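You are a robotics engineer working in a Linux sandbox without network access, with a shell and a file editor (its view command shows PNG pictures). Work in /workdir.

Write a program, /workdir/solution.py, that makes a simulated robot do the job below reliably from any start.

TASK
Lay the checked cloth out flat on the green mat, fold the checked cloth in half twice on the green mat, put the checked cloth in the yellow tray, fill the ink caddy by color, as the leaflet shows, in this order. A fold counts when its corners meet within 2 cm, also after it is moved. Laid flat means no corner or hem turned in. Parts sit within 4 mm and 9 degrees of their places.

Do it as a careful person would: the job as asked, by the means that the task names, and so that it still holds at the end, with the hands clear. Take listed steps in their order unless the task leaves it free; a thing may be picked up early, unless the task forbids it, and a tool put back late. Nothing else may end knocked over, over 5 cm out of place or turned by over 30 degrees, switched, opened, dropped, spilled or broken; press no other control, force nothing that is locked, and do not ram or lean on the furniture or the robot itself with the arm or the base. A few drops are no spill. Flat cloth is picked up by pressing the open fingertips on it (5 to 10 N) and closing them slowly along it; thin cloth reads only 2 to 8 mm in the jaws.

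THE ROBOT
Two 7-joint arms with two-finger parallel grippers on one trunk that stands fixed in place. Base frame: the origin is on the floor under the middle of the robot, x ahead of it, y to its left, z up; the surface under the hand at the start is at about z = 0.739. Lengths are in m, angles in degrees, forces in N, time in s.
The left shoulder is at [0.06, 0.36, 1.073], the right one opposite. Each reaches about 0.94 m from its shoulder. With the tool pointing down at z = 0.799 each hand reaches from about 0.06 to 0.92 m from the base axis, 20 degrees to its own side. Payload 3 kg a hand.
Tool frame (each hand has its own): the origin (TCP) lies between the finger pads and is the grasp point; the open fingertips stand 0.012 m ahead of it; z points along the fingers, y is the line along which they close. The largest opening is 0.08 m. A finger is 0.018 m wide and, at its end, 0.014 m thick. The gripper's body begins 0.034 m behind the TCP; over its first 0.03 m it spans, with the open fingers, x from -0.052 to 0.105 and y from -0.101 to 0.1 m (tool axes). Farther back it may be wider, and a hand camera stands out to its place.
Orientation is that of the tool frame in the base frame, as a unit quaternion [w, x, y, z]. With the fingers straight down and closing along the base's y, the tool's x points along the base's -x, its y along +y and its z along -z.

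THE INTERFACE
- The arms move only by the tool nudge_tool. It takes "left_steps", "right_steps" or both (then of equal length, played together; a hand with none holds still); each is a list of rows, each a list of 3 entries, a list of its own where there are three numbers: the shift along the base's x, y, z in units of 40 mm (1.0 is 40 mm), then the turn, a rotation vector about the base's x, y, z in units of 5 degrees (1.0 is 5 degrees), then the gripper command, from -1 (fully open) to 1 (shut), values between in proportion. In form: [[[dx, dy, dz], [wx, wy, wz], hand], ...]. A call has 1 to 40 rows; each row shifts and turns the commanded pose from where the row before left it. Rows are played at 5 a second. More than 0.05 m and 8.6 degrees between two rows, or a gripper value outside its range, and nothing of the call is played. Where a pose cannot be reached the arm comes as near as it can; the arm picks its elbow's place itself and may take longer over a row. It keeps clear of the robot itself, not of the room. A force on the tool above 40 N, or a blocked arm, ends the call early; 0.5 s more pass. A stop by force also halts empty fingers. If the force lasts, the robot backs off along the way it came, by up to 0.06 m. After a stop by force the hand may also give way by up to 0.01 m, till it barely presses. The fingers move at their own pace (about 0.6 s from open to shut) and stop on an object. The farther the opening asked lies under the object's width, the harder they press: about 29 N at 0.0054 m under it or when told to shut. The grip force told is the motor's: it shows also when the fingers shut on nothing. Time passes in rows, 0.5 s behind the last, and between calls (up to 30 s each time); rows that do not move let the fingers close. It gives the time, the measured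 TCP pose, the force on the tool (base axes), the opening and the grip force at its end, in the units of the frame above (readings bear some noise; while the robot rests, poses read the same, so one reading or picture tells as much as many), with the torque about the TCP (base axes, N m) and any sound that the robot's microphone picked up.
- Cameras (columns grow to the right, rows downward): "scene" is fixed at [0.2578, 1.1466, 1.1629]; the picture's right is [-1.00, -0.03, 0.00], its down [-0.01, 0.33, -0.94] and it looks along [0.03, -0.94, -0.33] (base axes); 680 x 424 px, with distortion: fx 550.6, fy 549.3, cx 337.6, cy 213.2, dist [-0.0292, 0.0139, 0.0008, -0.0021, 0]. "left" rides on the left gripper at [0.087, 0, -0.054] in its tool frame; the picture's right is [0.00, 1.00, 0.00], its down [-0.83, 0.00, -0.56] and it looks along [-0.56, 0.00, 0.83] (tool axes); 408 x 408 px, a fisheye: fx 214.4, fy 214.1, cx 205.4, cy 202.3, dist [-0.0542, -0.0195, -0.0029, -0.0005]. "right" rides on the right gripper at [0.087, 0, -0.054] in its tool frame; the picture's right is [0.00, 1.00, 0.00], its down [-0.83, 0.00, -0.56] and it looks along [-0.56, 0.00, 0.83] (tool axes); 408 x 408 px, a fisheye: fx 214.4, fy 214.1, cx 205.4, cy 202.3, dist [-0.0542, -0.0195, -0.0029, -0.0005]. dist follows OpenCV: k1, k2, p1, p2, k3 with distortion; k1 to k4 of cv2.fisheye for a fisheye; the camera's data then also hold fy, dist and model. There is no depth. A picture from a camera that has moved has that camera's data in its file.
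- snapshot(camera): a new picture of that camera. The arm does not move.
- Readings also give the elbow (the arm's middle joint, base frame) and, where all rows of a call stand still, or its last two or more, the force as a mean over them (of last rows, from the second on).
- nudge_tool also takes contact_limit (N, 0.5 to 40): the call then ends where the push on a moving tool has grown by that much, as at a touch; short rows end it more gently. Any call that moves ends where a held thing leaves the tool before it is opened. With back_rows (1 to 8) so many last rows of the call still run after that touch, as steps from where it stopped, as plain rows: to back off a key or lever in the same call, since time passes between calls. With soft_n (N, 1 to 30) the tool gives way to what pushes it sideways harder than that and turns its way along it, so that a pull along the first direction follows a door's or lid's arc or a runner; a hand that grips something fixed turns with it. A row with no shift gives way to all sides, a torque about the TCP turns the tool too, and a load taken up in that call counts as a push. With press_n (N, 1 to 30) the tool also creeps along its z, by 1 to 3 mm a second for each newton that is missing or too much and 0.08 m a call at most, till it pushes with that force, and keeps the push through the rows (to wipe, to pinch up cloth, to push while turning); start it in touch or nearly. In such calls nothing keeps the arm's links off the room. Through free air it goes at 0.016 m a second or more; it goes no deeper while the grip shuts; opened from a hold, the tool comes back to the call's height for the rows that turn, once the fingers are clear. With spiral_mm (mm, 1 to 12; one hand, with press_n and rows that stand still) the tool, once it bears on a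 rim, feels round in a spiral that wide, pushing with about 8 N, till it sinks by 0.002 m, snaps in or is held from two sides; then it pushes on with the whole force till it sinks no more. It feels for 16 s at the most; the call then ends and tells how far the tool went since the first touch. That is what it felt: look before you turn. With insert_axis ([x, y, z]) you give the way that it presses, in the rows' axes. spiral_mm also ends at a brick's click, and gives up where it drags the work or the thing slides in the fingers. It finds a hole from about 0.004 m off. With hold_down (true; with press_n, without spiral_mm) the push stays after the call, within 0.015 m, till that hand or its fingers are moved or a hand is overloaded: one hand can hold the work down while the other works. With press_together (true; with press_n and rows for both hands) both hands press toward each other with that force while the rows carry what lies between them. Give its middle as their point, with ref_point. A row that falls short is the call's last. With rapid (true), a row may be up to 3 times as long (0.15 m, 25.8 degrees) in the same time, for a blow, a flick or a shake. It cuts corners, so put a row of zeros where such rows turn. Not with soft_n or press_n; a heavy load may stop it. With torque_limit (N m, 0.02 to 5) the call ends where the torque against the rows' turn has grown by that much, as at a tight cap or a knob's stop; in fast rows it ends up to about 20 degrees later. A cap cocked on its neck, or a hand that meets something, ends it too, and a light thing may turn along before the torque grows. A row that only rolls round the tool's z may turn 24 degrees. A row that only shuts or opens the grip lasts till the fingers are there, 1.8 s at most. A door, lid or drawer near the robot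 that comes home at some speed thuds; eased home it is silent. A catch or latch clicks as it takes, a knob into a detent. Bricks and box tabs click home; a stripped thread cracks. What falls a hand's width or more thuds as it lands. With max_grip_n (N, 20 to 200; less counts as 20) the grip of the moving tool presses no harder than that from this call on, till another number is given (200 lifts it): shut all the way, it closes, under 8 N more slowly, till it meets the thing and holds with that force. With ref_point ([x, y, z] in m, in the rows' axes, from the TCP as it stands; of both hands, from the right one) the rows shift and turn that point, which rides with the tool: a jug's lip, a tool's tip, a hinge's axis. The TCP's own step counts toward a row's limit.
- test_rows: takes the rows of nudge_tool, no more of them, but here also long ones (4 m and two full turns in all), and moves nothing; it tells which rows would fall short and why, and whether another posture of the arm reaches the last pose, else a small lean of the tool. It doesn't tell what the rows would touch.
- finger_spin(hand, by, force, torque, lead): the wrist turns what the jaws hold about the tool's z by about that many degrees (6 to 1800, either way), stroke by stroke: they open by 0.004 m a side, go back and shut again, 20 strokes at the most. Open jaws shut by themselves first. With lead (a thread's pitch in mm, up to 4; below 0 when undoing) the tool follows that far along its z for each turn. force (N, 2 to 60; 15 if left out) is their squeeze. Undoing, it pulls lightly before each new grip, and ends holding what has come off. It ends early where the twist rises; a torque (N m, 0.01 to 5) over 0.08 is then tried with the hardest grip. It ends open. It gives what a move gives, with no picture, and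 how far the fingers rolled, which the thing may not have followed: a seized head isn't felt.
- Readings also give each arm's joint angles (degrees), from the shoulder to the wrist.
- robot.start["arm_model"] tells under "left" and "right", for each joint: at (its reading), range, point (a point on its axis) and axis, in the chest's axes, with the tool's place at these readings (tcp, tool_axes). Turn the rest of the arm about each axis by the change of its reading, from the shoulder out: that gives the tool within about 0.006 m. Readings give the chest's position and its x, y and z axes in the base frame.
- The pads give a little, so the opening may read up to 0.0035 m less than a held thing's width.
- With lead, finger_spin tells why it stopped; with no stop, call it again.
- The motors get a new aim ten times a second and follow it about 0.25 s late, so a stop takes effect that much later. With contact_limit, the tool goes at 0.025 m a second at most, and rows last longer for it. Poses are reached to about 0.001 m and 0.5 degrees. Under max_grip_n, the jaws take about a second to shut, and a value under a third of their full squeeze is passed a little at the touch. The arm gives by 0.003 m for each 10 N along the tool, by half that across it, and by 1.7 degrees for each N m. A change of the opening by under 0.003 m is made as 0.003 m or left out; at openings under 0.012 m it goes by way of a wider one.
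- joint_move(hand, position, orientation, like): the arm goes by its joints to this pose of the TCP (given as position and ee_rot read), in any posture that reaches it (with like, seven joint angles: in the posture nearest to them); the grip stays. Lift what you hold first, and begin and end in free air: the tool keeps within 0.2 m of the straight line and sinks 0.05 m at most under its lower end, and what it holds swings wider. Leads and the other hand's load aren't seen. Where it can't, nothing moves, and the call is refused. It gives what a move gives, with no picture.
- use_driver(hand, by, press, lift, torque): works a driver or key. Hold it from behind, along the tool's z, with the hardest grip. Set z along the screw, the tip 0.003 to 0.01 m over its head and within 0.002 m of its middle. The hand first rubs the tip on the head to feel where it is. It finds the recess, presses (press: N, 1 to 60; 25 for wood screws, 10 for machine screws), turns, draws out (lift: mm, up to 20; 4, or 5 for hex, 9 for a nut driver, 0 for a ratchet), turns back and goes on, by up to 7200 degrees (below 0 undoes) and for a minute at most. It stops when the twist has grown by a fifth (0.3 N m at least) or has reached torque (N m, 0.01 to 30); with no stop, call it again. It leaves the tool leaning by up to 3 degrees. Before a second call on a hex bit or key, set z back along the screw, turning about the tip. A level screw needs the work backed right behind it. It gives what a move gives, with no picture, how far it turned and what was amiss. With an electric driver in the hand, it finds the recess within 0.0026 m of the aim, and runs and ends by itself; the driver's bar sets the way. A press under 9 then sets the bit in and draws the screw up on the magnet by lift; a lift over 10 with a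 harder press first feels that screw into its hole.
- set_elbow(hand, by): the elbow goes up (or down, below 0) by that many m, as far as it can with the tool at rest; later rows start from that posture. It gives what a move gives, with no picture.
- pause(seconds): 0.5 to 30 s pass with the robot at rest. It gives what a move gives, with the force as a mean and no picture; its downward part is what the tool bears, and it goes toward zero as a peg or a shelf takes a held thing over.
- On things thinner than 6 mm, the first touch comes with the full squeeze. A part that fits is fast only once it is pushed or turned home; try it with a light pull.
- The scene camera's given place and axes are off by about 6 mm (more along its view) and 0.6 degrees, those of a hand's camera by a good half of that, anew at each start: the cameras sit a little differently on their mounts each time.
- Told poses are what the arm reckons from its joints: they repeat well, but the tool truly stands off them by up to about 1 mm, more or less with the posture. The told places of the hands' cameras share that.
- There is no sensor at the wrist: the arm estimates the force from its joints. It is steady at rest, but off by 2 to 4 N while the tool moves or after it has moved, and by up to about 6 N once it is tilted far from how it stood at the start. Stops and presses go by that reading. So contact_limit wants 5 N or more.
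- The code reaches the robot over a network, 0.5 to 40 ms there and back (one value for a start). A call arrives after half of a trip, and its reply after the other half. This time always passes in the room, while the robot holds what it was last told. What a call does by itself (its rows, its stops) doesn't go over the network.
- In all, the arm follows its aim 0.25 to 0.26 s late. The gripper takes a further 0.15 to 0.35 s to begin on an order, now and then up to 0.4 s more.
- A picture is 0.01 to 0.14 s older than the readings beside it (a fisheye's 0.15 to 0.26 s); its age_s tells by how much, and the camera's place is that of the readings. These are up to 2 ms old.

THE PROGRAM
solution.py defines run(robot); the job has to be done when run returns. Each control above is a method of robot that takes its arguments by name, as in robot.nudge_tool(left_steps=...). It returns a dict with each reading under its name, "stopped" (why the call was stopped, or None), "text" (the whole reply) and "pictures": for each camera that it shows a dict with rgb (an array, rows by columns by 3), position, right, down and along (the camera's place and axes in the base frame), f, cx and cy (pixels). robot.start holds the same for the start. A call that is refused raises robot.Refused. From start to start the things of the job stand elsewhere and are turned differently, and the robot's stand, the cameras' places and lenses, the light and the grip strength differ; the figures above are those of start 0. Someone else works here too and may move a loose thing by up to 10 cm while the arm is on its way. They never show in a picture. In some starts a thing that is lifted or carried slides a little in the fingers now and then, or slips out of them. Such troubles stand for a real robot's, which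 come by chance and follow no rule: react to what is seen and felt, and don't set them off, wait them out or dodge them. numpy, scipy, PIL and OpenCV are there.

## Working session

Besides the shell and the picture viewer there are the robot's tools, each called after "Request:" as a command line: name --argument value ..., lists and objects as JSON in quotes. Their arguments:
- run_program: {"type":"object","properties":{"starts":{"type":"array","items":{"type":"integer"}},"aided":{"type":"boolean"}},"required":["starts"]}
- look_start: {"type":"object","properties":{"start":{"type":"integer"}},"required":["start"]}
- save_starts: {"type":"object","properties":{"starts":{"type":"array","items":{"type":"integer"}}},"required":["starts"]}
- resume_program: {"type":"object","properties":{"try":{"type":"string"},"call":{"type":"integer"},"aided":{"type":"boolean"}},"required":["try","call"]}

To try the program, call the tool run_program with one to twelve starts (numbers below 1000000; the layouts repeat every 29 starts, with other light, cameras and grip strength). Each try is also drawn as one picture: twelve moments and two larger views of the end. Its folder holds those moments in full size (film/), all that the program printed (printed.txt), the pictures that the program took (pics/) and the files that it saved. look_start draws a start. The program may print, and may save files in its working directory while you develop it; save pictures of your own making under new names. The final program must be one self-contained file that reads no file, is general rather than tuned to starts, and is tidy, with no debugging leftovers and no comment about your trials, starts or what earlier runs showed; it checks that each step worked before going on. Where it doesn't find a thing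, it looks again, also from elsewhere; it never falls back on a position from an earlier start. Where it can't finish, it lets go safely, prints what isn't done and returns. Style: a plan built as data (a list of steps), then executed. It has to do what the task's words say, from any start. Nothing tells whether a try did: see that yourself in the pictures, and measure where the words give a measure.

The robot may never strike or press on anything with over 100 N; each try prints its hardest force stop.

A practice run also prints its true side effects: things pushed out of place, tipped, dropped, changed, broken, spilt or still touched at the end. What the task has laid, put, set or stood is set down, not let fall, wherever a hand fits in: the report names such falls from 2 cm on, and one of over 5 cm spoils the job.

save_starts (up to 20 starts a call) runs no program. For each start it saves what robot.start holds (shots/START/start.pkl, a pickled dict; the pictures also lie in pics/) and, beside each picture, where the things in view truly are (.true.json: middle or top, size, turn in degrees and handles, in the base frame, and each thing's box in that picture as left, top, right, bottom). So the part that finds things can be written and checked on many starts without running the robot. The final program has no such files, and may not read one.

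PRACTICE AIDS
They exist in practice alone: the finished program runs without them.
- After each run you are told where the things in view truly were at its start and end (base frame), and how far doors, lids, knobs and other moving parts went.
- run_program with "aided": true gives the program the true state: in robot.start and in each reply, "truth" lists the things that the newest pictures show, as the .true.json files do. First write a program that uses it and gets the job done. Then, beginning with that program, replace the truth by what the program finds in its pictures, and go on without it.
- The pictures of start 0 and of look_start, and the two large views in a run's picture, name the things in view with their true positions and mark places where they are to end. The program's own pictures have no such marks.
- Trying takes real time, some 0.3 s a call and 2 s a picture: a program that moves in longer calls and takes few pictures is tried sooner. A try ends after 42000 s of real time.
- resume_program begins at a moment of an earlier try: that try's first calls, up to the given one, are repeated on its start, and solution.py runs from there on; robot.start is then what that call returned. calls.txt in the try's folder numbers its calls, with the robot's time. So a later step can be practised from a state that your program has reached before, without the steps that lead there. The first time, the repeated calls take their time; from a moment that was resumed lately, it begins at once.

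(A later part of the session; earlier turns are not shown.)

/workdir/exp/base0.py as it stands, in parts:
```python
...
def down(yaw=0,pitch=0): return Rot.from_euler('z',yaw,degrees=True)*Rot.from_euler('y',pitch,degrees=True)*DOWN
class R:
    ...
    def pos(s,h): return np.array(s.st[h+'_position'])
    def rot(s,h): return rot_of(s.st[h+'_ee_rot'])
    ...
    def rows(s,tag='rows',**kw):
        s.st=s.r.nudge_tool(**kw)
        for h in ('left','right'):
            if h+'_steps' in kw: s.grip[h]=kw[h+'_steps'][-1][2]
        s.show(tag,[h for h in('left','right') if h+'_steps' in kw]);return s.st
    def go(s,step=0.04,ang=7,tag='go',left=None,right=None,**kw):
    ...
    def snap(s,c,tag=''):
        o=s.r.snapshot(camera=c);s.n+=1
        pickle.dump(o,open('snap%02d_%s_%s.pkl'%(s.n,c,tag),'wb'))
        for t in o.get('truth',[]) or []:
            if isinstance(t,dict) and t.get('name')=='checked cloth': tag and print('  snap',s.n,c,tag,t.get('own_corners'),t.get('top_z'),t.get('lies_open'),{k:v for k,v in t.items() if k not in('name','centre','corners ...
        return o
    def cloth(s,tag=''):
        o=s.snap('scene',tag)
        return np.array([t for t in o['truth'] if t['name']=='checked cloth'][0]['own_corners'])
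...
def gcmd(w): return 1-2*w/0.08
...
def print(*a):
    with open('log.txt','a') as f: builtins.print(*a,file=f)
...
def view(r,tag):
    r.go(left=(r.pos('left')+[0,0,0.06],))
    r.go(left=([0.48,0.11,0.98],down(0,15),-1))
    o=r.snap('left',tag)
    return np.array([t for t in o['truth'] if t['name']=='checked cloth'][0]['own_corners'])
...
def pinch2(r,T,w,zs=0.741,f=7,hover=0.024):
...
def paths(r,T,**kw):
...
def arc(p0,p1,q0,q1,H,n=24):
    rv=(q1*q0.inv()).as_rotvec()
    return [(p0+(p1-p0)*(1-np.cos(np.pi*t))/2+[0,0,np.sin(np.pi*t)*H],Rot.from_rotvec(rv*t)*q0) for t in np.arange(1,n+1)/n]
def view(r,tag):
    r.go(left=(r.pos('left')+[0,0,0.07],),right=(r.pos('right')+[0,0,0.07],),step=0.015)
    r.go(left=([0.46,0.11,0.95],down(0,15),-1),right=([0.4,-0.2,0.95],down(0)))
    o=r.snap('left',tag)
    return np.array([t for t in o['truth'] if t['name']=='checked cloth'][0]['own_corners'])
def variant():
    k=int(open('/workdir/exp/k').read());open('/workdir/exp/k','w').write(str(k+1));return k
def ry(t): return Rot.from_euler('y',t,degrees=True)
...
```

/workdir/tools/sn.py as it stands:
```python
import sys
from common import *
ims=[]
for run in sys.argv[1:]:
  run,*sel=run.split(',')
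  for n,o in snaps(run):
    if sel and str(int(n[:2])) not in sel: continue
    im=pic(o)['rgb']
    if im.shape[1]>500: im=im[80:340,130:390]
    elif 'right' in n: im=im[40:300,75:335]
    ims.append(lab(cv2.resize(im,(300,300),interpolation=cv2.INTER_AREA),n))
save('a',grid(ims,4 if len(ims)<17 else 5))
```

Request:
resume_program --try "007_start0" --call 17 --aided true

```text
start 0: the program ran to its end; ended at 65 s after 19 calls; force stops 0; side effects: none; picture: runs/015_start0/film.png
truly, at the start (base frame, m): checked cloth middle [0.328, 0.424, 0.734], its own corners [[0.221, 0.569, 0.667], [0.217, 0.268, 0.691], [0.48, 0.283, 0.742], [0.459, 0.585, 0.74]], 89% lying open; green mat top [0.433, 0.11, 0.741], turned -91.0 degrees; yellow tray top [0.581, 0.479, 0.743], turned -79.0 degrees; pink ink cube middle [0.265, -0.217, 0.75], turned -97.0 degrees; pink dauber middle [0.362, -0.264, 0.765], turned -29.0 degrees; pink ink refill middle [0.402, -0.15, 0.769], turned -87.0 degrees; yellow ink cube middle [0.3, -0.275, 0.75], turned 171.0 degrees; yellow dauber middle [0.316, -0.115, 0.765], turned -15.0 degrees; yellow ink refill middle [0.414, -0.245, 0.769], turned -78.0 degrees; blue ink cube middle [0.259, -0.155, 0.75], turned 32.0 degrees; blue dauber middle [0.318, -0.182, 0.765], turned -92.0 degrees; blue ink refill middle [0.356, -0.317, 0.769], turned -41.0 degrees; ink caddy leaflet middle [0.772, -0.036, 0.872], turned -104.0 degrees; oak ink caddy middle [0.526, -0.216, 0.75], turned -91.0 degrees; yellow tray middle [0.581, 0.479, 0.753], turned -79.0 degrees
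truly, at the end (base frame, m): checked cloth middle [0.368, 0.065, 0.745], its own corners [[0.348, 0.264, 0.743], [0.184, 0.013, 0.718], [0.295, -0.017, 0.77], [0.517, 0.157, 0.746]], 73% lying open; green mat top [0.433, 0.11, 0.741], turned -91.0 degrees; yellow tray top [0.581, 0.479, 0.743], turned -79.0 degrees; pink ink cube middle [0.265, -0.217, 0.75], turned -97.0 degrees; pink dauber middle [0.362, -0.264, 0.765], turned -29.0 degrees; pink ink refill middle [0.402, -0.15, 0.769], turned -87.0 degrees; yellow ink cube middle [0.3, -0.275, 0.75], turned 171.0 degrees; yellow dauber middle [0.316, -0.115, 0.765], turned -15.0 degrees; yellow ink refill middle [0.414, -0.245, 0.769], turned -78.0 degrees; blue ink cube middle [0.259, -0.155, 0.75], turned 32.0 degrees; blue dauber middle [0.318, -0.182, 0.765], turned -92.0 degrees; blue ink refill middle [0.356, -0.317, 0.769], turned -41.0 degrees; oak ink caddy middle [0.526, -0.216, 0.75], turned -91.0 degrees; yellow tray middle [0.581, 0.479, 0.753], turned -79.0 degrees; ink caddy leaflet middle [0.772, -0.036, 0.872], turned -104.0 degrees
```

```bash
cd /workdir/runs; cat 01[345]*/log.txt; cd ../tools; python3 sn.py 013,2,3,4,6 014,2,3,4,6 015,2,3,4,6
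```

```text
  snap 1 scene st [[0.282, 0.264, 0.743], [0.28, -0.039, 0.744], [0.582, -0.036, 0.742], [0.585, 0.252, 0.742]] 0.756 1.0 {}
pinch clk 54.9 real 27 stop None
     left [0.5717, 0.2108, 0.7562] [-0.001, 0.001, 1.0, -0.004] F [2.4, -7.1, 4.4] o 0.0053 20.2
     right [0.568, 0.0051, 0.7555] [0.002, -0.003, 1.0, 0.007] F [2.4, 8.4, 6.5] o 0.0038 9.6
STOP stopped in row 5 (left hand): the force on the tool passed its limit at 41 N (the readings are from after the stop); the commanded pose is now the measured one
  snap 3 scene end [[0.291, 0.269, 0.743], [0.283, -0.034, 0.744], [0.393, 0.009, 0.84], [0.389, 0.221, 0.847]] 0.874 0.4 {}
  snap 5 left open [[0.291, 0.269, 0.743], [0.283, -0.034, 0.744], [0.36, -0.027, 0.75], [0.408, 0.244, 0.76]] 0.767 0.43 {}
  snap 6 left done [[0.291, 0.269, 0.743], [0.283, -0.034, 0.744], [0.36, -0.027, 0.75], [0.408, 0.244, 0.76]] 0.767 0.43 {}
  snap 1 scene st [[0.282, 0.264, 0.743], [0.28, -0.039, 0.744], [0.582, -0.036, 0.742], [0.585, 0.252, 0.742]] 0.756 1.0 {}
pinch clk 55.1 real 31 stop None
     left [0.5578, 0.2219, 0.7559] [0.005, -0.383, 0.924, 0.002] F [0.1, -0.3, 6.8] o 0.0 1.9
     right [0.5548, -0.0064, 0.755] [0.0, 0.379, 0.925, -0.001] F [1.5, 3.2, 5.4] o 0.0024 29.0
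  snap 3 scene end [[0.302, 0.268, 0.743], [0.288, -0.034, 0.744], [0.345, -0.03, 0.819], [0.494, 0.111, 0.742]] 0.819 0.48 {}
  snap 5 left open [[0.302, 0.268, 0.743], [0.288, -0.034, 0.744], [0.249, -0.034, 0.776], [0.492, 0.112, 0.742]] 0.778 0.51 {}
  snap 6 left done [[0.302, 0.268, 0.743], [0.288, -0.034, 0.744], [0.248, -0.034, 0.776], [0.492, 0.112, 0.742]] 0.778 0.51 {}
  snap 1 scene st [[0.282, 0.264, 0.743], [0.28, -0.039, 0.744], [0.582, -0.036, 0.742], [0.585, 0.252, 0.742]] 0.756 1.0 {}
pinch clk 52.4 real 16 stop stopped in row 12 (left hand): the held thing left the tool; the commanded pose is now the measured one
     left [0.5506, 0.2374, 0.7558] [0.001, 0.706, 0.708, 0.0] F [1.9, 0.5, 2.0] o 0.0038 0.2
     right [0.5471, -0.0219, 0.7554] [-0.004, 0.708, -0.706, 0.0] F [1.1, 1.6, 0.9] o 0.0046 0.4
pinch clk 54.1 real 19 stop None
     left [0.551, 0.2375, 0.7555] [0.003, 0.707, 0.707, 0.001] F [-1.2, 0.1, 6.9] o 0.0 22.6
     right [0.5478, -0.0213, 0.755] [-0.004, 0.708, -0.706, 0.002] F [0.3, 0.7, 5.9] o 0.0018 29.4
  snap 3 scene end [[0.348, 0.264, 0.743], [0.184, 0.013, 0.718], [0.325, -0.04, 0.764], [0.517, 0.157, 0.746]] 0.768 0.73 {}
  snap 5 left open [[0.348, 0.264, 0.743], [0.184, 0.013, 0.718], [0.339, -0.037, 0.766], [0.517, 0.157, 0.746]] 0.768 0.73 {}
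  snap 6 left done [[0.348, 0.264, 0.743], [0.184, 0.013, 0.718], [0.295, -0.017, 0.77], [0.517, 0.157, 0.746]] 0.77 0.73 {}
```

View /workdir/v/a.png

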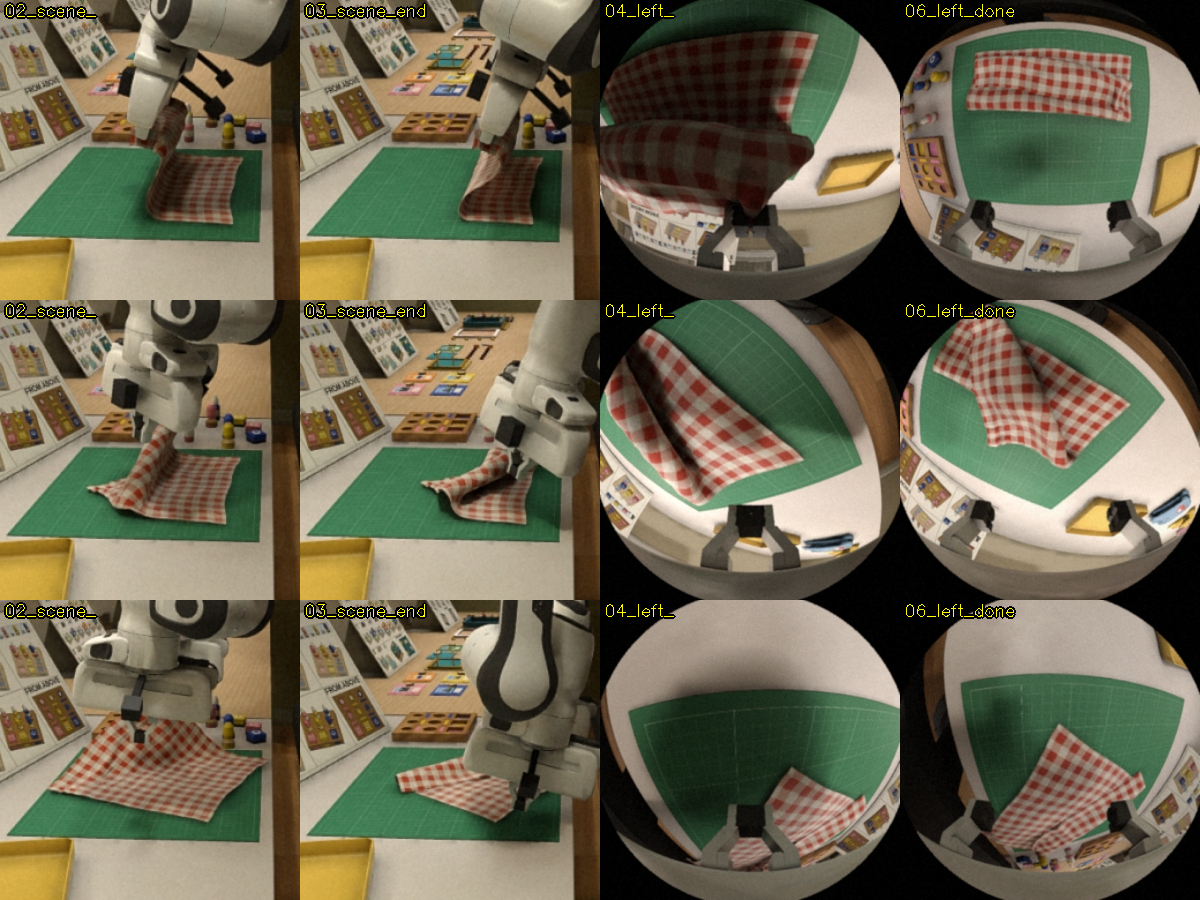

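```bash
cd /workdir; cat > exp/e7.py <<'E'
def run(robot):
    k=variant()
    r=R(robot);r.st=robot.pause(seconds=0.5)
    w=0.05
    r.go(right=([0.45,-0.12,0.93],down(90)),left=([0.48,0.22,0.95],down(-90)))
    ix=0.036;iy=0.022
    for att in range(3):
        c=r.cloth('st')
        if k==0: T={'left':(c[3][:2]+[-ix,-iy],down(-90)),'right':(c[2][:2]+[-ix,iy],down(90))}
        else:
            T={'left':((c[3]+c[2])[:2]/2+[-ix,0],down(-90))};r.go(right=([0.45,-0.2,0.93],))
        pinch2(r,T,w,f=8)
        r.go(**{h:(r.pos(h)+[0,0,0.01],) for h in T})
        if all(r.st[h+'_opening']>0.001 for h in T): break
        r.rows(**{h+'_steps':[[Z,Z,gcmd(w)],[[0,0,1],Z,gcmd(w)]] for h in T})
    over=0.04
    A={h:arc(r.pos(h),np.r_[c[0][0]+over,r.pos(h)[1],0.775],r.rot(h),ry(-15)*T[h][1],0.10) for h in T}
    paths(r,{h:A[h][:12] for h in A});r.snap('scene')
    paths(r,{h:A[h][12:] for h in A});r.snap('scene','end')
    r.rows(**{h+'_steps':[[Z,Z,gcmd(0.07)]]*2 for h in A});r.snap('scene','open')
    r.go(**{h:(r.pos(h)+[-0.06,0,0.02],) for h in T},step=0.01)
    view(r,'done')
E
cat exp/base0.py exp/e7.py > solution.py; echo 0 > exp/k
```

```text
(no output)
```

Request:
resume_program --try "007_start0" --call 17 --aided true

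```text
start 0: the program ran to its end; ended at 69 s after 19 calls; force stops 0; side effects: none; picture: runs/016_start0/film.png
truly, at the start (base frame, m): checked cloth middle [0.328, 0.424, 0.734], its own corners [[0.221, 0.569, 0.667], [0.217, 0.268, 0.691], [0.48, 0.283, 0.742], [0.459, 0.585, 0.74]], 89% lying open; green mat top [0.433, 0.11, 0.741], turned -91.0 degrees; yellow tray top [0.581, 0.479, 0.743], turned -79.0 degrees; pink ink cube middle [0.265, -0.217, 0.75], turned -97.0 degrees; pink dauber middle [0.362, -0.264, 0.765], turned -29.0 degrees; pink ink refill middle [0.402, -0.15, 0.769], turned -87.0 degrees; yellow ink cube middle [0.3, -0.275, 0.75], turned 171.0 degrees; yellow dauber middle [0.316, -0.115, 0.765], turned -15.0 degrees; yellow ink refill middle [0.414, -0.245, 0.769], turned -78.0 degrees; blue ink cube middle [0.259, -0.155, 0.75], turned 32.0 degrees; blue dauber middle [0.318, -0.182, 0.765], turned -92.0 degrees; blue ink refill middle [0.356, -0.317, 0.769], turned -41.0 degrees; ink caddy leaflet middle [0.772, -0.036, 0.872], turned -104.0 degrees; oak ink caddy middle [0.526, -0.216, 0.75], turned -91.0 degrees; yellow tray middle [0.581, 0.479, 0.753], turned -79.0 degrees
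truly, at the end (base frame, m): checked cloth middle [0.351, 0.101, 0.749], its own corners [[0.308, 0.259, 0.743], [0.309, -0.044, 0.743], [0.333, -0.042, 0.75], [0.353, 0.246, 0.748]], 42% lying open; green mat top [0.433, 0.11, 0.741], turned -91.0 degrees; yellow tray top [0.581, 0.479, 0.743], turned -79.0 degrees; pink ink cube middle [0.265, -0.217, 0.75], turned -97.0 degrees; pink dauber middle [0.362, -0.264, 0.765], turned -29.0 degrees; pink ink refill middle [0.402, -0.15, 0.769], turned -87.0 degrees; yellow ink cube middle [0.3, -0.275, 0.75], turned 171.0 degrees; yellow dauber middle [0.316, -0.115, 0.765], turned -15.0 degrees; yellow ink refill middle [0.414, -0.245, 0.769], turned -78.0 degrees; blue ink cube middle [0.259, -0.155, 0.75], turned 32.0 degrees; blue dauber middle [0.318, -0.182, 0.765], turned -92.0 degrees; blue ink refill middle [0.356, -0.317, 0.769], turned -41.0 degrees; oak ink caddy middle [0.526, -0.216, 0.75], turned -91.0 degrees; yellow tray middle [0.581, 0.479, 0.753], turned -79.0 degrees
```

Request:
resume_program --try "007_start0" --call 17 --aided true

```text
start 0: the program ran to its end; ended at 71 s after 19 calls; force stops 0; side effects: none; picture: runs/017_start0/film.png
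truly, at the start (base frame, m): checked cloth middle [0.328, 0.424, 0.734], its own corners [[0.221, 0.569, 0.667], [0.217, 0.268, 0.691], [0.48, 0.283, 0.742], [0.459, 0.585, 0.74]], 89% lying open; green mat top [0.433, 0.11, 0.741], turned -91.0 degrees; yellow tray top [0.581, 0.479, 0.743], turned -79.0 degrees; pink ink cube middle [0.265, -0.217, 0.75], turned -97.0 degrees; pink dauber middle [0.362, -0.264, 0.765], turned -29.0 degrees; pink ink refill middle [0.402, -0.15, 0.769], turned -87.0 degrees; yellow ink cube middle [0.3, -0.275, 0.75], turned 171.0 degrees; yellow dauber middle [0.316, -0.115, 0.765], turned -15.0 degrees; yellow ink refill middle [0.414, -0.245, 0.769], turned -78.0 degrees; blue ink cube middle [0.259, -0.155, 0.75], turned 32.0 degrees; blue dauber middle [0.318, -0.182, 0.765], turned -92.0 degrees; blue ink refill middle [0.356, -0.317, 0.769], turned -41.0 degrees; ink caddy leaflet middle [0.772, -0.036, 0.872], turned -104.0 degrees; oak ink caddy middle [0.526, -0.216, 0.75], turned -91.0 degrees; yellow tray middle [0.581, 0.479, 0.753], turned -79.0 degrees
truly, at the end (base frame, m): checked cloth middle [0.362, 0.111, 0.749], its own corners [[0.303, 0.266, 0.743], [0.299, -0.037, 0.745], [0.317, -0.001, 0.766], [0.382, 0.237, 0.751]], 44% lying open; green mat top [0.433, 0.11, 0.741], turned -91.0 degrees; yellow tray top [0.581, 0.479, 0.743], turned -79.0 degrees; pink ink cube middle [0.265, -0.217, 0.75], turned -97.0 degrees; pink dauber middle [0.362, -0.264, 0.765], turned -29.0 degrees; pink ink refill middle [0.402, -0.15, 0.769], turned -87.0 degrees; yellow ink cube middle [0.3, -0.275, 0.75], turned 171.0 degrees; yellow dauber middle [0.316, -0.115, 0.765], turned -15.0 degrees; yellow ink refill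 middle [0.414, -0.245, 0.769], turned -78.0 degrees; blue ink cube middle [0.259, -0.155, 0.75], turned 32.0 degrees; blue dauber middle [0.318, -0.182, 0.765], turned -92.0 degrees; blue ink refill middle [0.356, -0.317, 0.769], turned -41.0 degrees; oak ink caddy middle [0.526, -0.216, 0.75], turned -91.0 degrees; ink caddy leaflet middle [0.772, -0.036, 0.872], turned -104.0 degrees; yellow tray middle [0.581, 0.479, 0.753], turned -79.0 degrees
```

```bash
cd /workdir/runs; cat 01[67]*/log.txt; cd ../tools; python3 sn.py 016,2,3,4,5,6,7 017,2,3,4,5,6,7
```

```text
  snap 1 scene st [[0.282, 0.264, 0.743], [0.28, -0.039, 0.744], [0.582, -0.036, 0.742], [0.585, 0.252, 0.742]] 0.756 1.0 {}
pinch clk 56.0 real 26 stop None
     left [0.5503, 0.2297, 0.7559] [0.004, 0.705, 0.709, 0.002] F [1.2, 0.8, 7.9] o 0.0105 27.6
     right [0.5463, -0.0137, 0.755] [0.003, -0.706, 0.708, 0.002] F [0.4, 2.1, 7.3] o 0.0032 5.6
  snap 3 scene end [[0.309, 0.26, 0.742], [0.308, -0.043, 0.743], [0.335, -0.04, 0.762], [0.336, 0.25, 0.751]] 0.782 0.39 {}
  snap 4 scene open [[0.308, 0.259, 0.743], [0.309, -0.044, 0.743], [0.333, -0.042, 0.75], [0.353, 0.246, 0.748]] 0.777 0.42 {}
  snap 5 left done [[0.308, 0.259, 0.743], [0.309, -0.044, 0.743], [0.333, -0.042, 0.75], [0.353, 0.246, 0.748]] 0.777 0.42 {}
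  snap 1 scene st [[0.282, 0.264, 0.743], [0.28, -0.039, 0.744], [0.582, -0.036, 0.742], [0.585, 0.252, 0.742]] 0.756 1.0 {}
pinch clk 55.7 real 24 stop None
     left [0.548, 0.1074, 0.7555] [0.005, 0.708, 0.706, 0.0] F [-3.1, 0.0, 8.2] o 0.0024 9.5
  snap 3 scene end [[0.303, 0.266, 0.743], [0.299, -0.037, 0.745], [0.319, 0.0, 0.769], [0.392, 0.234, 0.754]] 0.784 0.44 {}
  snap 4 scene open [[0.303, 0.266, 0.743], [0.299, -0.037, 0.745], [0.317, -0.001, 0.766], [0.382, 0.237, 0.751]] 0.785 0.44 {}
  snap 5 left done [[0.303, 0.266, 0.743], [0.299, -0.037, 0.745], [0.317, -0.001, 0.766], [0.382, 0.237, 0.751]] 0.785 0.44 {}
```

View /workdir/v/a.png

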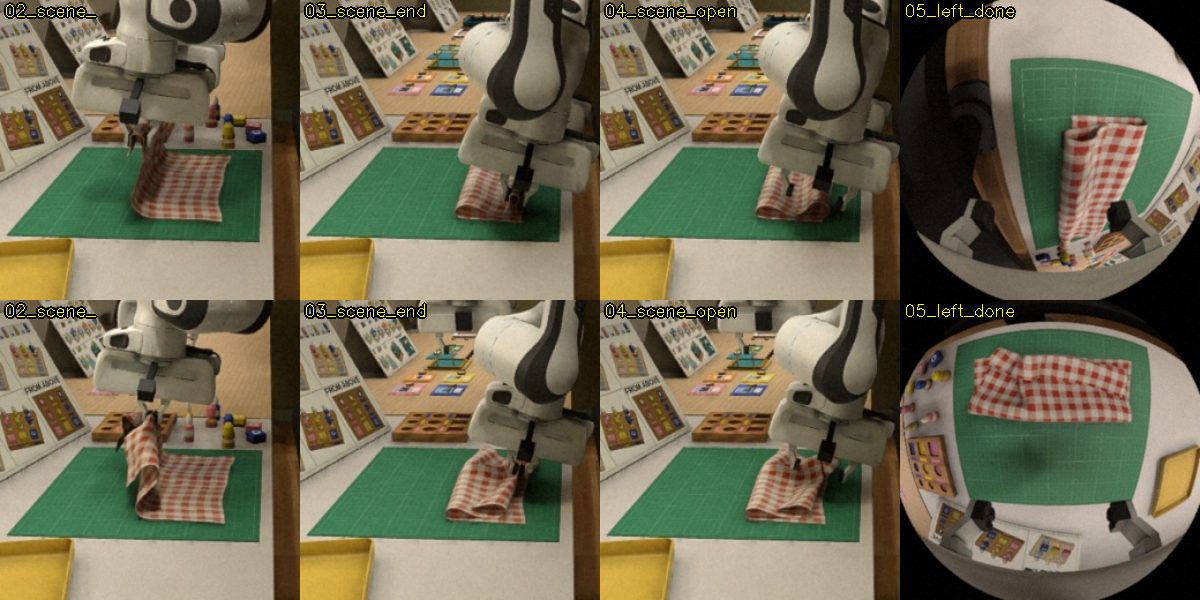

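```bash
cd /workdir; cat > exp/e7.py <<'E'
def run(robot):
    k=variant()
    r=R(robot);r.st=robot.pause(seconds=0.5)
    w=0.04
    if k==0: ix=0.026;iy=0.02;yaw=90
    if k==1: ix=iy=0.024;yaw=45
    r.go(right=([0.45,-0.12,0.93],down(yaw)),left=([0.48,0.22,0.95],down(-yaw)))
    for att in range(3):
        c=r.cloth('st')
        T={'left':(c[3][:2]+[-ix,-iy],down(-yaw)),'right':(c[2][:2]+[-ix,iy],down(yaw))}
        pinch2(r,T,w,f=8)
        r.go(**{h:(r.pos(h)+[0,0,0.01],) for h in T})
        if all(r.st[h+'_opening']>0.001 for h in T): break
        r.rows(**{h+'_steps':[[Z,Z,gcmd(w)],[[0,0,1],Z,gcmd(w)]] for h in T})
    c=r.cloth('pinched')
    over=0.036
    A={h:arc(r.pos(h),np.r_[c[0][0]+over,r.pos(h)[1],0.762],r.rot(h),ry(-15)*T[h][1],0.10) for h in T}
    paths(r,{h:A[h][:12] for h in A});r.snap('scene')
    paths(r,{h:A[h][12:] for h in A});r.snap('left','end')
    r.rows(**{h+'_steps':[[Z,Z,gcmd(0.02)]] for h in A});r.snap('left','open')
    r.rows(**{h+'_steps':[[[-0.15,0,0.02],[0,0.6,0],gcmd(0.02+0.012*i)] for i in range(1,6)] for h in A});r.snap('left','open')
    r.go(**{h:(r.pos(h)+[-0.04,0,0.006],) for h in T},step=0.01);r.snap('left','sweep')
    view(r,'done');print(r.st['stopped'])
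E
cat exp/base0.py exp/e7.py > solution.py; echo 0 > exp/k
```

```text
(no output)
```

Request:
resume_program --try "007_start0" --call 17 --aided true

```text
start 0: the program ran to its end; ended at 72 s after 23 calls; force stops 0; side effects: none; picture: runs/018_start0/film.png
truly, at the start (base frame, m): checked cloth middle [0.328, 0.424, 0.734], its own corners [[0.221, 0.569, 0.667], [0.217, 0.268, 0.691], [0.48, 0.283, 0.742], [0.459, 0.585, 0.74]], 89% lying open; green mat top [0.433, 0.11, 0.741], turned -91.0 degrees; yellow tray top [0.581, 0.479, 0.743], turned -79.0 degrees; pink ink cube middle [0.265, -0.217, 0.75], turned -97.0 degrees; pink dauber middle [0.362, -0.264, 0.765], turned -29.0 degrees; pink ink refill middle [0.402, -0.15, 0.769], turned -87.0 degrees; yellow ink cube middle [0.3, -0.275, 0.75], turned 171.0 degrees; yellow dauber middle [0.316, -0.115, 0.765], turned -15.0 degrees; yellow ink refill middle [0.414, -0.245, 0.769], turned -78.0 degrees; blue ink cube middle [0.259, -0.155, 0.75], turned 32.0 degrees; blue dauber middle [0.318, -0.182, 0.765], turned -92.0 degrees; blue ink refill middle [0.356, -0.317, 0.769], turned -41.0 degrees; ink caddy leaflet middle [0.772, -0.036, 0.872], turned -104.0 degrees; oak ink caddy middle [0.526, -0.216, 0.75], turned -91.0 degrees; yellow tray middle [0.581, 0.479, 0.753], turned -79.0 degrees
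truly, at the end (base frame, m): checked cloth middle [0.349, 0.104, 0.746], its own corners [[0.302, 0.267, 0.743], [0.277, -0.034, 0.742], [0.262, -0.035, 0.751], [0.278, 0.256, 0.75]], 56% lying open; green mat top [0.433, 0.11, 0.741], turned -91.0 degrees; yellow tray top [0.581, 0.479, 0.743], turned -79.0 degrees; pink ink cube middle [0.265, -0.217, 0.75], turned -97.0 degrees; pink dauber middle [0.362, -0.264, 0.765], turned -29.0 degrees; pink ink refill middle [0.402, -0.15, 0.769], turned -87.0 degrees; yellow ink cube middle [0.3, -0.275, 0.75], turned 171.0 degrees; yellow dauber middle [0.316, -0.115, 0.765], turned -15.0 degrees; yellow ink refill middle [0.414, -0.245, 0.769], turned -78.0 degrees; blue ink cube middle [0.259, -0.155, 0.75], turned 32.0 degrees; blue dauber middle [0.318, -0.182, 0.765], turned -92.0 degrees; blue ink refill middle [0.356, -0.317, 0.769], turned -41.0 degrees; oak ink caddy middle [0.526, -0.216, 0.75], turned -91.0 degrees; yellow tray middle [0.581, 0.479, 0.753], turned -79.0 degrees
```

Request:
resume_program --try "007_start0" --call 17 --aided true

```text
start 0: the program ran to its end; ended at 81 s after 31 calls; force stops 0; side effects: none; picture: runs/019_start0/film.png
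truly, at the start (base frame, m): checked cloth middle [0.328, 0.424, 0.734], its own corners [[0.221, 0.569, 0.667], [0.217, 0.268, 0.691], [0.48, 0.283, 0.742], [0.459, 0.585, 0.74]], 89% lying open; green mat top [0.433, 0.11, 0.741], turned -91.0 degrees; yellow tray top [0.581, 0.479, 0.743], turned -79.0 degrees; pink ink cube middle [0.265, -0.217, 0.75], turned -97.0 degrees; pink dauber middle [0.362, -0.264, 0.765], turned -29.0 degrees; pink ink refill middle [0.402, -0.15, 0.769], turned -87.0 degrees; yellow ink cube middle [0.3, -0.275, 0.75], turned 171.0 degrees; yellow dauber middle [0.316, -0.115, 0.765], turned -15.0 degrees; yellow ink refill middle [0.414, -0.245, 0.769], turned -78.0 degrees; blue ink cube middle [0.259, -0.155, 0.75], turned 32.0 degrees; blue dauber middle [0.318, -0.182, 0.765], turned -92.0 degrees; blue ink refill middle [0.356, -0.317, 0.769], turned -41.0 degrees; ink caddy leaflet middle [0.772, -0.036, 0.872], turned -104.0 degrees; oak ink caddy middle [0.526, -0.216, 0.75], turned -91.0 degrees; yellow tray middle [0.581, 0.479, 0.753], turned -79.0 degrees
truly, at the end (base frame, m): checked cloth middle [0.323, 0.1, 0.747], its own corners [[0.275, 0.254, 0.743], [0.267, -0.039, 0.744], [0.326, -0.029, 0.753], [0.333, 0.234, 0.748]], 36% lying open; green mat top [0.433, 0.11, 0.741], turned -91.0 degrees; yellow tray top [0.581, 0.479, 0.743], turned -79.0 degrees; pink ink cube middle [0.265, -0.217, 0.75], turned -97.0 degrees; pink dauber middle [0.362, -0.264, 0.765], turned -29.0 degrees; pink ink refill middle [0.402, -0.15, 0.769], turned -87.0 degrees; yellow ink cube middle [0.3, -0.275, 0.75], turned 171.0 degrees; yellow dauber middle [0.316, -0.115, 0.765], turned -15.0 degrees; yellow ink refill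 middle [0.414, -0.245, 0.769], turned -78.0 degrees; blue ink cube middle [0.259, -0.155, 0.75], turned 32.0 degrees; blue dauber middle [0.318, -0.182, 0.765], turned -92.0 degrees; blue ink refill middle [0.356, -0.317, 0.769], turned -41.0 degrees; oak ink caddy middle [0.526, -0.216, 0.75], turned -91.0 degrees; yellow tray middle [0.581, 0.479, 0.753], turned -79.0 degrees
```

```bash
cd /workdir/runs; cat 01[89]*/log.txt; cd ../tools; python3 sn.py 018,3,4,5,6,7,8,9,10 019,3,4,5,6,7,8,9,10
```

```text
  snap 1 scene st [[0.282, 0.264, 0.743], [0.28, -0.039, 0.744], [0.582, -0.036, 0.742], [0.585, 0.252, 0.742]] 0.756 1.0 {}
pinch clk 52.1 real 20 stop None
     left [0.56, 0.2314, 0.7557] [0.004, 0.708, 0.707, 0.0] F [1.7, 0.7, 7.0] o 0.0024 29.4
     right [0.5575, -0.0154, 0.7549] [-0.004, 0.709, -0.705, 0.001] F [0.5, -1.7, 10.1] o 0.0024 28.9
  snap 2 scene pinched [[0.302, 0.266, 0.743], [0.298, -0.036, 0.744], [0.569, -0.038, 0.742], [0.571, 0.25, 0.742]] 0.765 0.95 {}
  snap 4 left end [[0.301, 0.265, 0.743], [0.287, -0.035, 0.744], [0.356, -0.039, 0.746], [0.347, 0.251, 0.743]] 0.767 0.45 {}
  snap 5 left open [[0.301, 0.266, 0.743], [0.287, -0.035, 0.744], [0.366, -0.038, 0.746], [0.347, 0.251, 0.745]] 0.771 0.45 {}
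  snap 6 left open [[0.302, 0.267, 0.743], [0.277, -0.034, 0.744], [0.352, -0.039, 0.746], [0.351, 0.252, 0.746]] 0.77 0.45 {}
  snap 7 left sweep [[0.302, 0.266, 0.743], [0.277, -0.034, 0.744], [0.322, -0.034, 0.759], [0.329, 0.249, 0.76]] 0.784 0.47 {}
  snap 8 left done [[0.302, 0.267, 0.743], [0.277, -0.034, 0.742], [0.262, -0.035, 0.751], [0.278, 0.256, 0.75]] 0.764 0.56 {}
None
  snap 1 scene st [[0.282, 0.264, 0.743], [0.28, -0.039, 0.744], [0.582, -0.036, 0.742], [0.585, 0.252, 0.742]] 0.756 1.0 {}
pinch clk 50.1 real 19 stop None
     left [0.5627, 0.2275, 0.7556] [0.006, 0.38, 0.925, -0.001] F [-1.5, 0.1, 8.3] o 0.0021 29.4
     right [0.5589, -0.0116, 0.7552] [0.004, -0.38, 0.925, 0.003] F [0.2, 1.5, 7.4] o 0.0 22.5
  snap 2 scene st [[0.292, 0.275, 0.743], [0.286, -0.027, 0.744], [0.578, -0.023, 0.742], [0.578, 0.245, 0.742]] 0.753 1.0 {}
pinch clk 66.0 real 47 stop None
     left [0.5546, 0.2175, 0.7556] [0.0, 0.385, 0.923, -0.002] F [1.1, -6.0, 8.2] o 0.0032 13.4
     right [0.5541, 0.0042, 0.7548] [0.005, -0.382, 0.924, -0.002] F [1.8, 5.1, 8.6] o 0.0024 16.6
  snap 3 scene pinched [[0.304, 0.259, 0.743], [0.306, -0.043, 0.744], [0.566, -0.011, 0.742], [0.563, 0.23, 0.742]] 0.764 0.93 {}
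  snap 5 left end [[0.306, 0.26, 0.743], [0.299, -0.04, 0.744], [0.358, -0.011, 0.745], [0.354, 0.229, 0.745]] 0.766 0.36 {}
  snap 6 left open [[0.3, 0.254, 0.743], [0.288, -0.035, 0.745], [0.364, -0.018, 0.753], [0.357, 0.233, 0.747]] 0.773 0.37 {}
  snap 7 left open [[0.275, 0.254, 0.743], [0.267, -0.039, 0.744], [0.339, -0.024, 0.752], [0.333, 0.234, 0.747]] 0.769 0.36 {}
  snap 8 left sweep [[0.275, 0.254, 0.743], [0.267, -0.039, 0.744], [0.324, -0.029, 0.75], [0.333, 0.234, 0.748]] 0.772 0.36 {}
  snap 9 left done [[0.275, 0.254, 0.743], [0.267, -0.039, 0.744], [0.326, -0.029, 0.753], [0.333, 0.234, 0.748]] 0.771 0.36 {}
None
```

View /workdir/v/a.png

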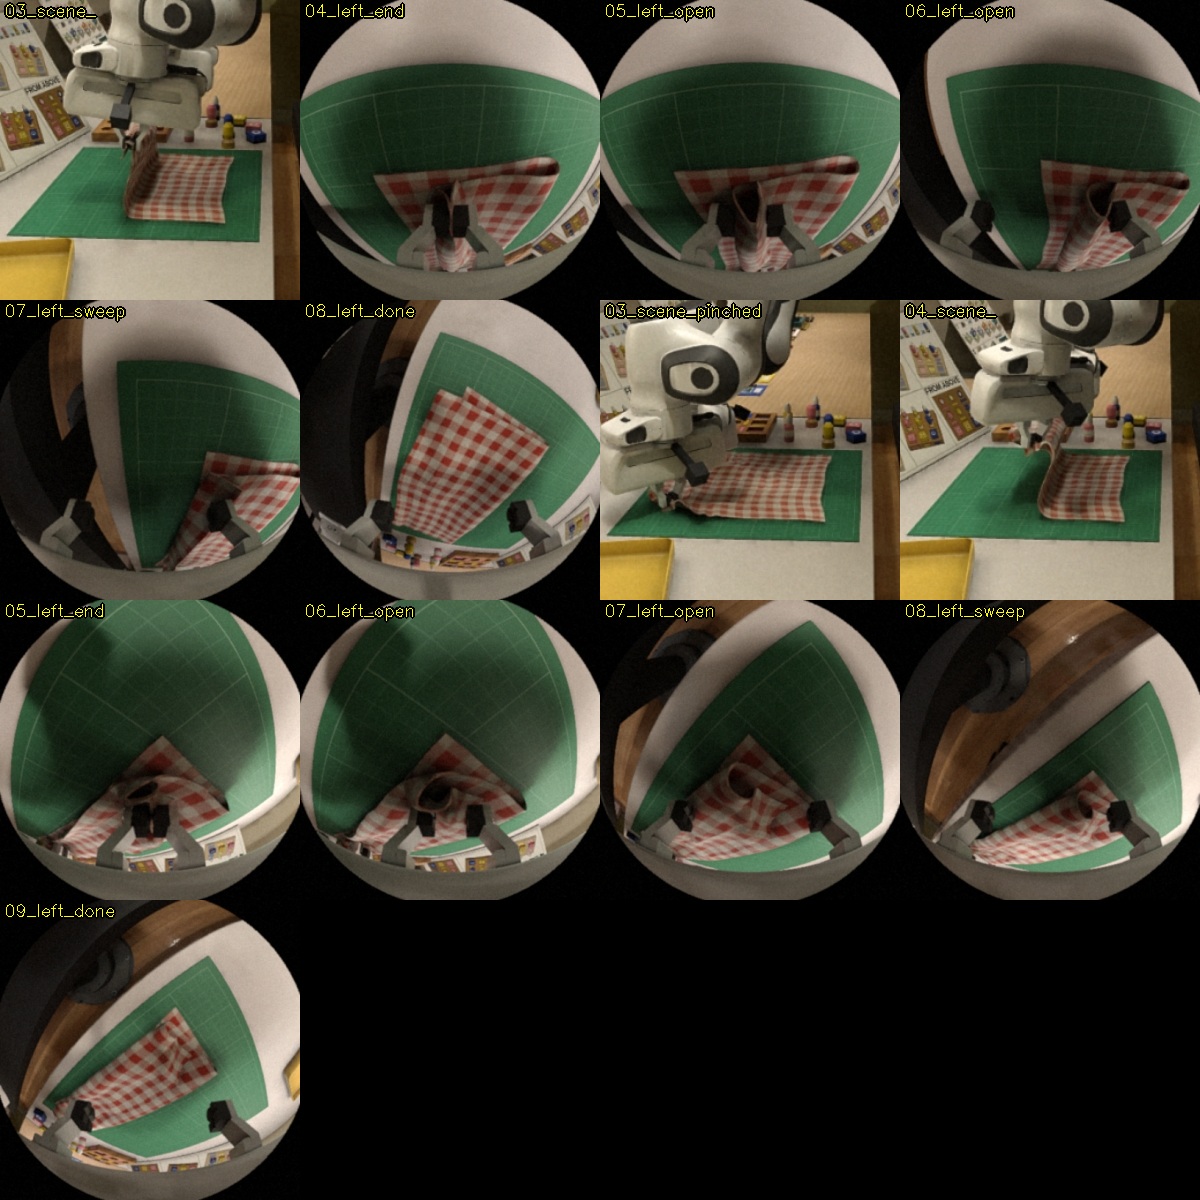

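```bash
cd /workdir; cat >> exp/base0.py <<'E'
def view(r,tag):
    r.go(left=(r.pos('left')+[0,0,0.07],),right=(r.pos('right')+[0,0,0.07],),step=0.02)
    r.go(right=([0.45,-0.2,0.95],down(0)))
    r.go(left=([0.50,0.11,0.93],down(0,15),-1))
    o=r.snap('left',tag)
    return np.array([t for t in o['truth'] if t['name']=='checked cloth'][0]['own_corners'])
def carry(r,T,u,dist,zend,H=0.10,sweep=0.05,cam='left'):
    u=np.array([u[0],u[1],0.])
    A={h:arc(r.pos(h),np.r_[(r.pos(h)+u*dist)[:2],zend],r.rot(h),T[h][1],H) for h in T}
    paths(r,{h:A[h][:12] for h in A});r.snap('scene')
    paths(r,{h:A[h][12:] for h in A});r.snap(cam,'end')
    r.rows(**{h+'_steps':[[Z,Z,gcmd(0.02)]]+[[(u*0.15).tolist(),Z,gcmd(0.02+0.012*i)] for i in range(1,6)] for h in A});r.snap(cam,'open')
    r.go(**{h:(r.pos(h)+u*sweep+[0,0,0.004],) for h in T},step=0.008);r.snap(cam,'sweep')
    return view(r,'done')
E
cat > exp/e8.py <<'E'
def run(robot):
    r=R(robot);r.st=robot.pause(seconds=0.5)
    w=0.04;ix=0.026;iy=0.02;yaw=90
    r.go(right=([0.45,-0.12,0.93],down(yaw)),left=([0.48,0.22,0.95],down(-yaw)))
    for att in range(3):
        c=r.cloth('st')
        T={'left':(c[0][:2]+[ix,-iy],down(-yaw)),'right':(c[1][:2]+[ix,iy],down(yaw))}
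        pinch2(r,T,w,f=8)
        r.go(**{h:(r.pos(h)+[0,0,0.01],) for h in T})
        if all(r.st[h+'_opening']>0.001 for h in T): break
        r.rows(**{h+'_steps':[[Z,Z,gcmd(w)],[[0,0,1],Z,gcmd(w)]] for h in T})
    c=r.cloth('pinched')
    c=carry(r,T,[1,0],(c[2][0]+c[3][0]-r.pos('left')[0]-r.pos('right')[0])/2-0.056,0.764)
E
cat exp/base0.py exp/e8.py > solution.py; echo 0 > exp/k
```

```text
(no output)
```

Request:
resume_program --try "007_start0" --call 17 --aided true

```text
start 0: the program ran to its end; ended at 74 s after 23 calls; force stops 0; side effects: none; picture: runs/020_start0/film.png
truly, at the start (base frame, m): checked cloth middle [0.328, 0.424, 0.734], its own corners [[0.221, 0.569, 0.667], [0.217, 0.268, 0.691], [0.48, 0.283, 0.742], [0.459, 0.585, 0.74]], 89% lying open; green mat top [0.433, 0.11, 0.741], turned -91.0 degrees; yellow tray top [0.581, 0.479, 0.743], turned -79.0 degrees; pink ink cube middle [0.265, -0.217, 0.75], turned -97.0 degrees; pink dauber middle [0.362, -0.264, 0.765], turned -29.0 degrees; pink ink refill middle [0.402, -0.15, 0.769], turned -87.0 degrees; yellow ink cube middle [0.3, -0.275, 0.75], turned 171.0 degrees; yellow dauber middle [0.316, -0.115, 0.765], turned -15.0 degrees; yellow ink refill middle [0.414, -0.245, 0.769], turned -78.0 degrees; blue ink cube middle [0.259, -0.155, 0.75], turned 32.0 degrees; blue dauber middle [0.318, -0.182, 0.765], turned -92.0 degrees; blue ink refill middle [0.356, -0.317, 0.769], turned -41.0 degrees; ink caddy leaflet middle [0.772, -0.036, 0.872], turned -104.0 degrees; oak ink caddy middle [0.526, -0.216, 0.75], turned -91.0 degrees; yellow tray middle [0.581, 0.479, 0.753], turned -79.0 degrees
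truly, at the end (base frame, m): checked cloth middle [0.498, 0.103, 0.746], its own corners [[0.558, 0.258, 0.752], [0.577, -0.034, 0.762], [0.567, -0.04, 0.742], [0.562, 0.249, 0.742]], 51% lying open; green mat top [0.433, 0.11, 0.741], turned -91.0 degrees; yellow tray top [0.581, 0.479, 0.743], turned -79.0 degrees; pink ink cube middle [0.265, -0.217, 0.75], turned -97.0 degrees; pink dauber middle [0.362, -0.264, 0.765], turned -29.0 degrees; pink ink refill middle [0.402, -0.15, 0.769], turned -87.0 degrees; yellow ink cube middle [0.3, -0.275, 0.75], turned 171.0 degrees; yellow dauber middle [0.316, -0.115, 0.765], turned -15.0 degrees; yellow ink refill middle [0.414, -0.245, 0.769], turned -78.0 degrees; blue ink cube middle [0.259, -0.155, 0.75], turned 32.0 degrees; blue dauber middle [0.318, -0.182, 0.765], turned -92.0 degrees; blue ink refill middle [0.356, -0.317, 0.769], turned -41.0 degrees; oak ink caddy middle [0.526, -0.216, 0.75], turned -91.0 degrees; ink caddy leaflet middle [0.772, -0.036, 0.872], turned -104.0 degrees; yellow tray middle [0.581, 0.479, 0.753], turned -79.0 degrees
```

```bash
cd /workdir/runs; cat 020*/log.txt; tail -2 020*/calls.txt; cd ../tools; python3 sn.py 020,4,5,6,7
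```

```text
  snap 1 scene st [[0.282, 0.264, 0.743], [0.28, -0.039, 0.744], [0.582, -0.036, 0.742], [0.585, 0.252, 0.742]] 0.756 1.0 {}
pinch clk 53.8 real 20 stop stopped in row 12 (left hand): the held thing left the tool; the commanded pose is now the measured one
     left [0.3092, 0.2429, 0.756] [0.0, 0.708, 0.706, -0.001] F [-0.5, 0.6, 3.2] o 0.0053 1.8
     right [0.3064, -0.0181, 0.7556] [-0.002, 0.708, -0.706, 0.002] F [1.2, 2.8, -1.6] o 0.0038 0.1
pinch clk 55.8 real 24 stop None
     left [0.3095, 0.2432, 0.7557] [-0.001, 0.708, 0.706, 0.001] F [2.0, -0.3, 2.7] o 0.0018 28.9
     right [0.3071, -0.0174, 0.7551] [-0.004, 0.709, -0.705, 0.003] F [1.5, 3.0, 3.3] o 0.0024 29.4
  snap 2 scene pinched [[0.296, 0.26, 0.742], [0.293, -0.038, 0.742], [0.563, -0.037, 0.742], [0.565, 0.254, 0.742]] 0.763 0.95 {}
  snap 4 left end [[0.497, 0.259, 0.742], [0.493, -0.038, 0.746], [0.561, -0.039, 0.742], [0.556, 0.249, 0.742]] 0.765 0.5 {}
  snap 5 left open [[0.488, 0.258, 0.746], [0.491, -0.037, 0.747], [0.561, -0.039, 0.742], [0.558, 0.249, 0.742]] 0.77 0.5 {}
  snap 6 left sweep [[0.527, 0.257, 0.775], [0.53, -0.035, 0.755], [0.568, -0.039, 0.742], [0.562, 0.249, 0.742]] 0.78 0.5 {}
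  snap 7 left done [[0.558, 0.258, 0.752], [0.577, -0.034, 0.762], [0.567, -0.04, 0.742], [0.562, 0.249, 0.742]] 0.763 0.51 {}
39 74.3 s nudge_tool
40 74.3 s snapshot
```

View /workdir/v/a.png

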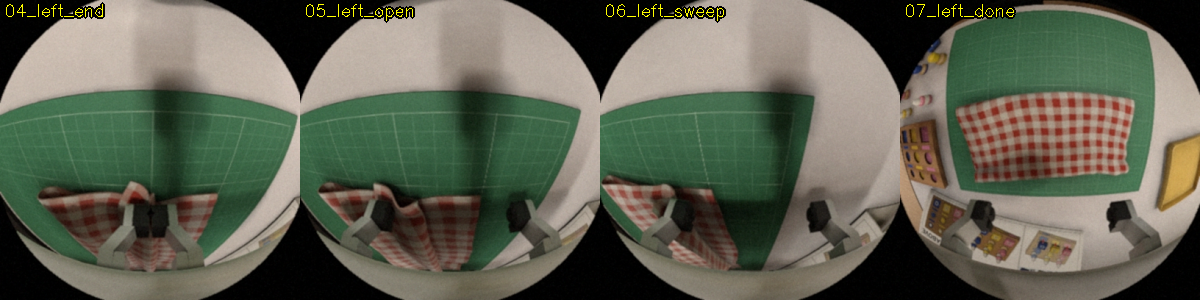

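```bash
cd /workdir; cat > exp/e9.py <<'E'
def run(robot):
    k=variant()
    r=R(robot);r.st=robot.pause(seconds=0.5)
    w=0.044;ix=w/2+0.009
    for att in range(3):
        c=r.cloth('st')
        xo=min(c[1][0],c[2][0]);ye=max(c[1][1],c[2][1])
        if k==0: T={'left':([xo-0.06,ye+ix],down(0))}
        if k==1:
            T={'left':([xo-0.125,ye+ix],ry(-25)*down(0)),'right':([xo-0.018,ye+ix],ry(25)*down(180))}
            if att==0:
                r.go(left=([0.38,0.05,0.85],T['left'][1]),right=([0.50,-0.12,0.92],down(90)))
                r.go(right=([0.53,-0.02,0.86],T['right'][1]));print(r.st['text'])
        pinch2(r,T,w,f=8,hover=0.03)
        r.go(**{h:(r.pos(h)+[0,0,0.01],) for h in T})
        if all(r.st[h+'_opening']>0.001 for h in T): break
        r.rows(**{h+'_steps':[[Z,Z,gcmd(w)],[[0,0,1],Z,gcmd(w)]] for h in T})
    c=r.cloth('pinched')
    c=carry(r,T,[0,1],(c[0][1]+c[3][1])/2-r.pos('left')[1]-0.06,0.768)
E
cat exp/base0.py exp/e9.py > solution.py; echo 0 > exp/k
```

```text
(no output)
```

Request:
resume_program --try "020_start0" --call 39 --aided true

```text
start 0: the program ran to its end; ended at 106 s after 20 calls; force stops 0; side effects: none; picture: runs/021_start0/film.png
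truly, at the start (base frame, m): checked cloth middle [0.328, 0.424, 0.734], its own corners [[0.221, 0.569, 0.667], [0.217, 0.268, 0.691], [0.48, 0.283, 0.742], [0.459, 0.585, 0.74]], 89% lying open; green mat top [0.433, 0.11, 0.741], turned -91.0 degrees; yellow tray top [0.581, 0.479, 0.743], turned -79.0 degrees; pink ink cube middle [0.265, -0.217, 0.75], turned -97.0 degrees; pink dauber middle [0.362, -0.264, 0.765], turned -29.0 degrees; pink ink refill middle [0.402, -0.15, 0.769], turned -87.0 degrees; yellow ink cube middle [0.3, -0.275, 0.75], turned 171.0 degrees; yellow dauber middle [0.316, -0.115, 0.765], turned -15.0 degrees; yellow ink refill middle [0.414, -0.245, 0.769], turned -78.0 degrees; blue ink cube middle [0.259, -0.155, 0.75], turned 32.0 degrees; blue dauber middle [0.318, -0.182, 0.765], turned -92.0 degrees; blue ink refill middle [0.356, -0.317, 0.769], turned -41.0 degrees; ink caddy leaflet middle [0.772, -0.036, 0.872], turned -104.0 degrees; oak ink caddy middle [0.526, -0.216, 0.75], turned -91.0 degrees; yellow tray middle [0.581, 0.479, 0.753], turned -79.0 degrees
truly, at the end (base frame, m): checked cloth middle [0.512, 0.148, 0.752], its own corners [[0.565, 0.249, 0.751], [0.559, 0.196, 0.786], [0.61, 0.045, 0.743], [0.562, 0.246, 0.742]], 33% lying open; green mat top [0.433, 0.11, 0.741], turned -91.0 degrees; yellow tray top [0.581, 0.479, 0.743], turned -79.0 degrees; pink ink cube middle [0.265, -0.217, 0.75], turned -97.0 degrees; pink dauber middle [0.362, -0.264, 0.765], turned -29.0 degrees; pink ink refill middle [0.402, -0.15, 0.769], turned -87.0 degrees; yellow ink cube middle [0.3, -0.275, 0.75], turned 171.0 degrees; yellow dauber middle [0.316, -0.115, 0.765], turned -15.0 degrees; yellow ink refill middle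 [0.414, -0.245, 0.769], turned -78.0 degrees; blue ink cube middle [0.259, -0.155, 0.75], turned 32.0 degrees; blue dauber middle [0.318, -0.182, 0.765], turned -92.0 degrees; blue ink refill middle [0.356, -0.317, 0.769], turned -41.0 degrees; oak ink caddy middle [0.526, -0.216, 0.75], turned -91.0 degrees; ink caddy leaflet middle [0.772, -0.036, 0.872], turned -104.0 degrees; yellow tray middle [0.581, 0.479, 0.753], turned -79.0 degrees
```

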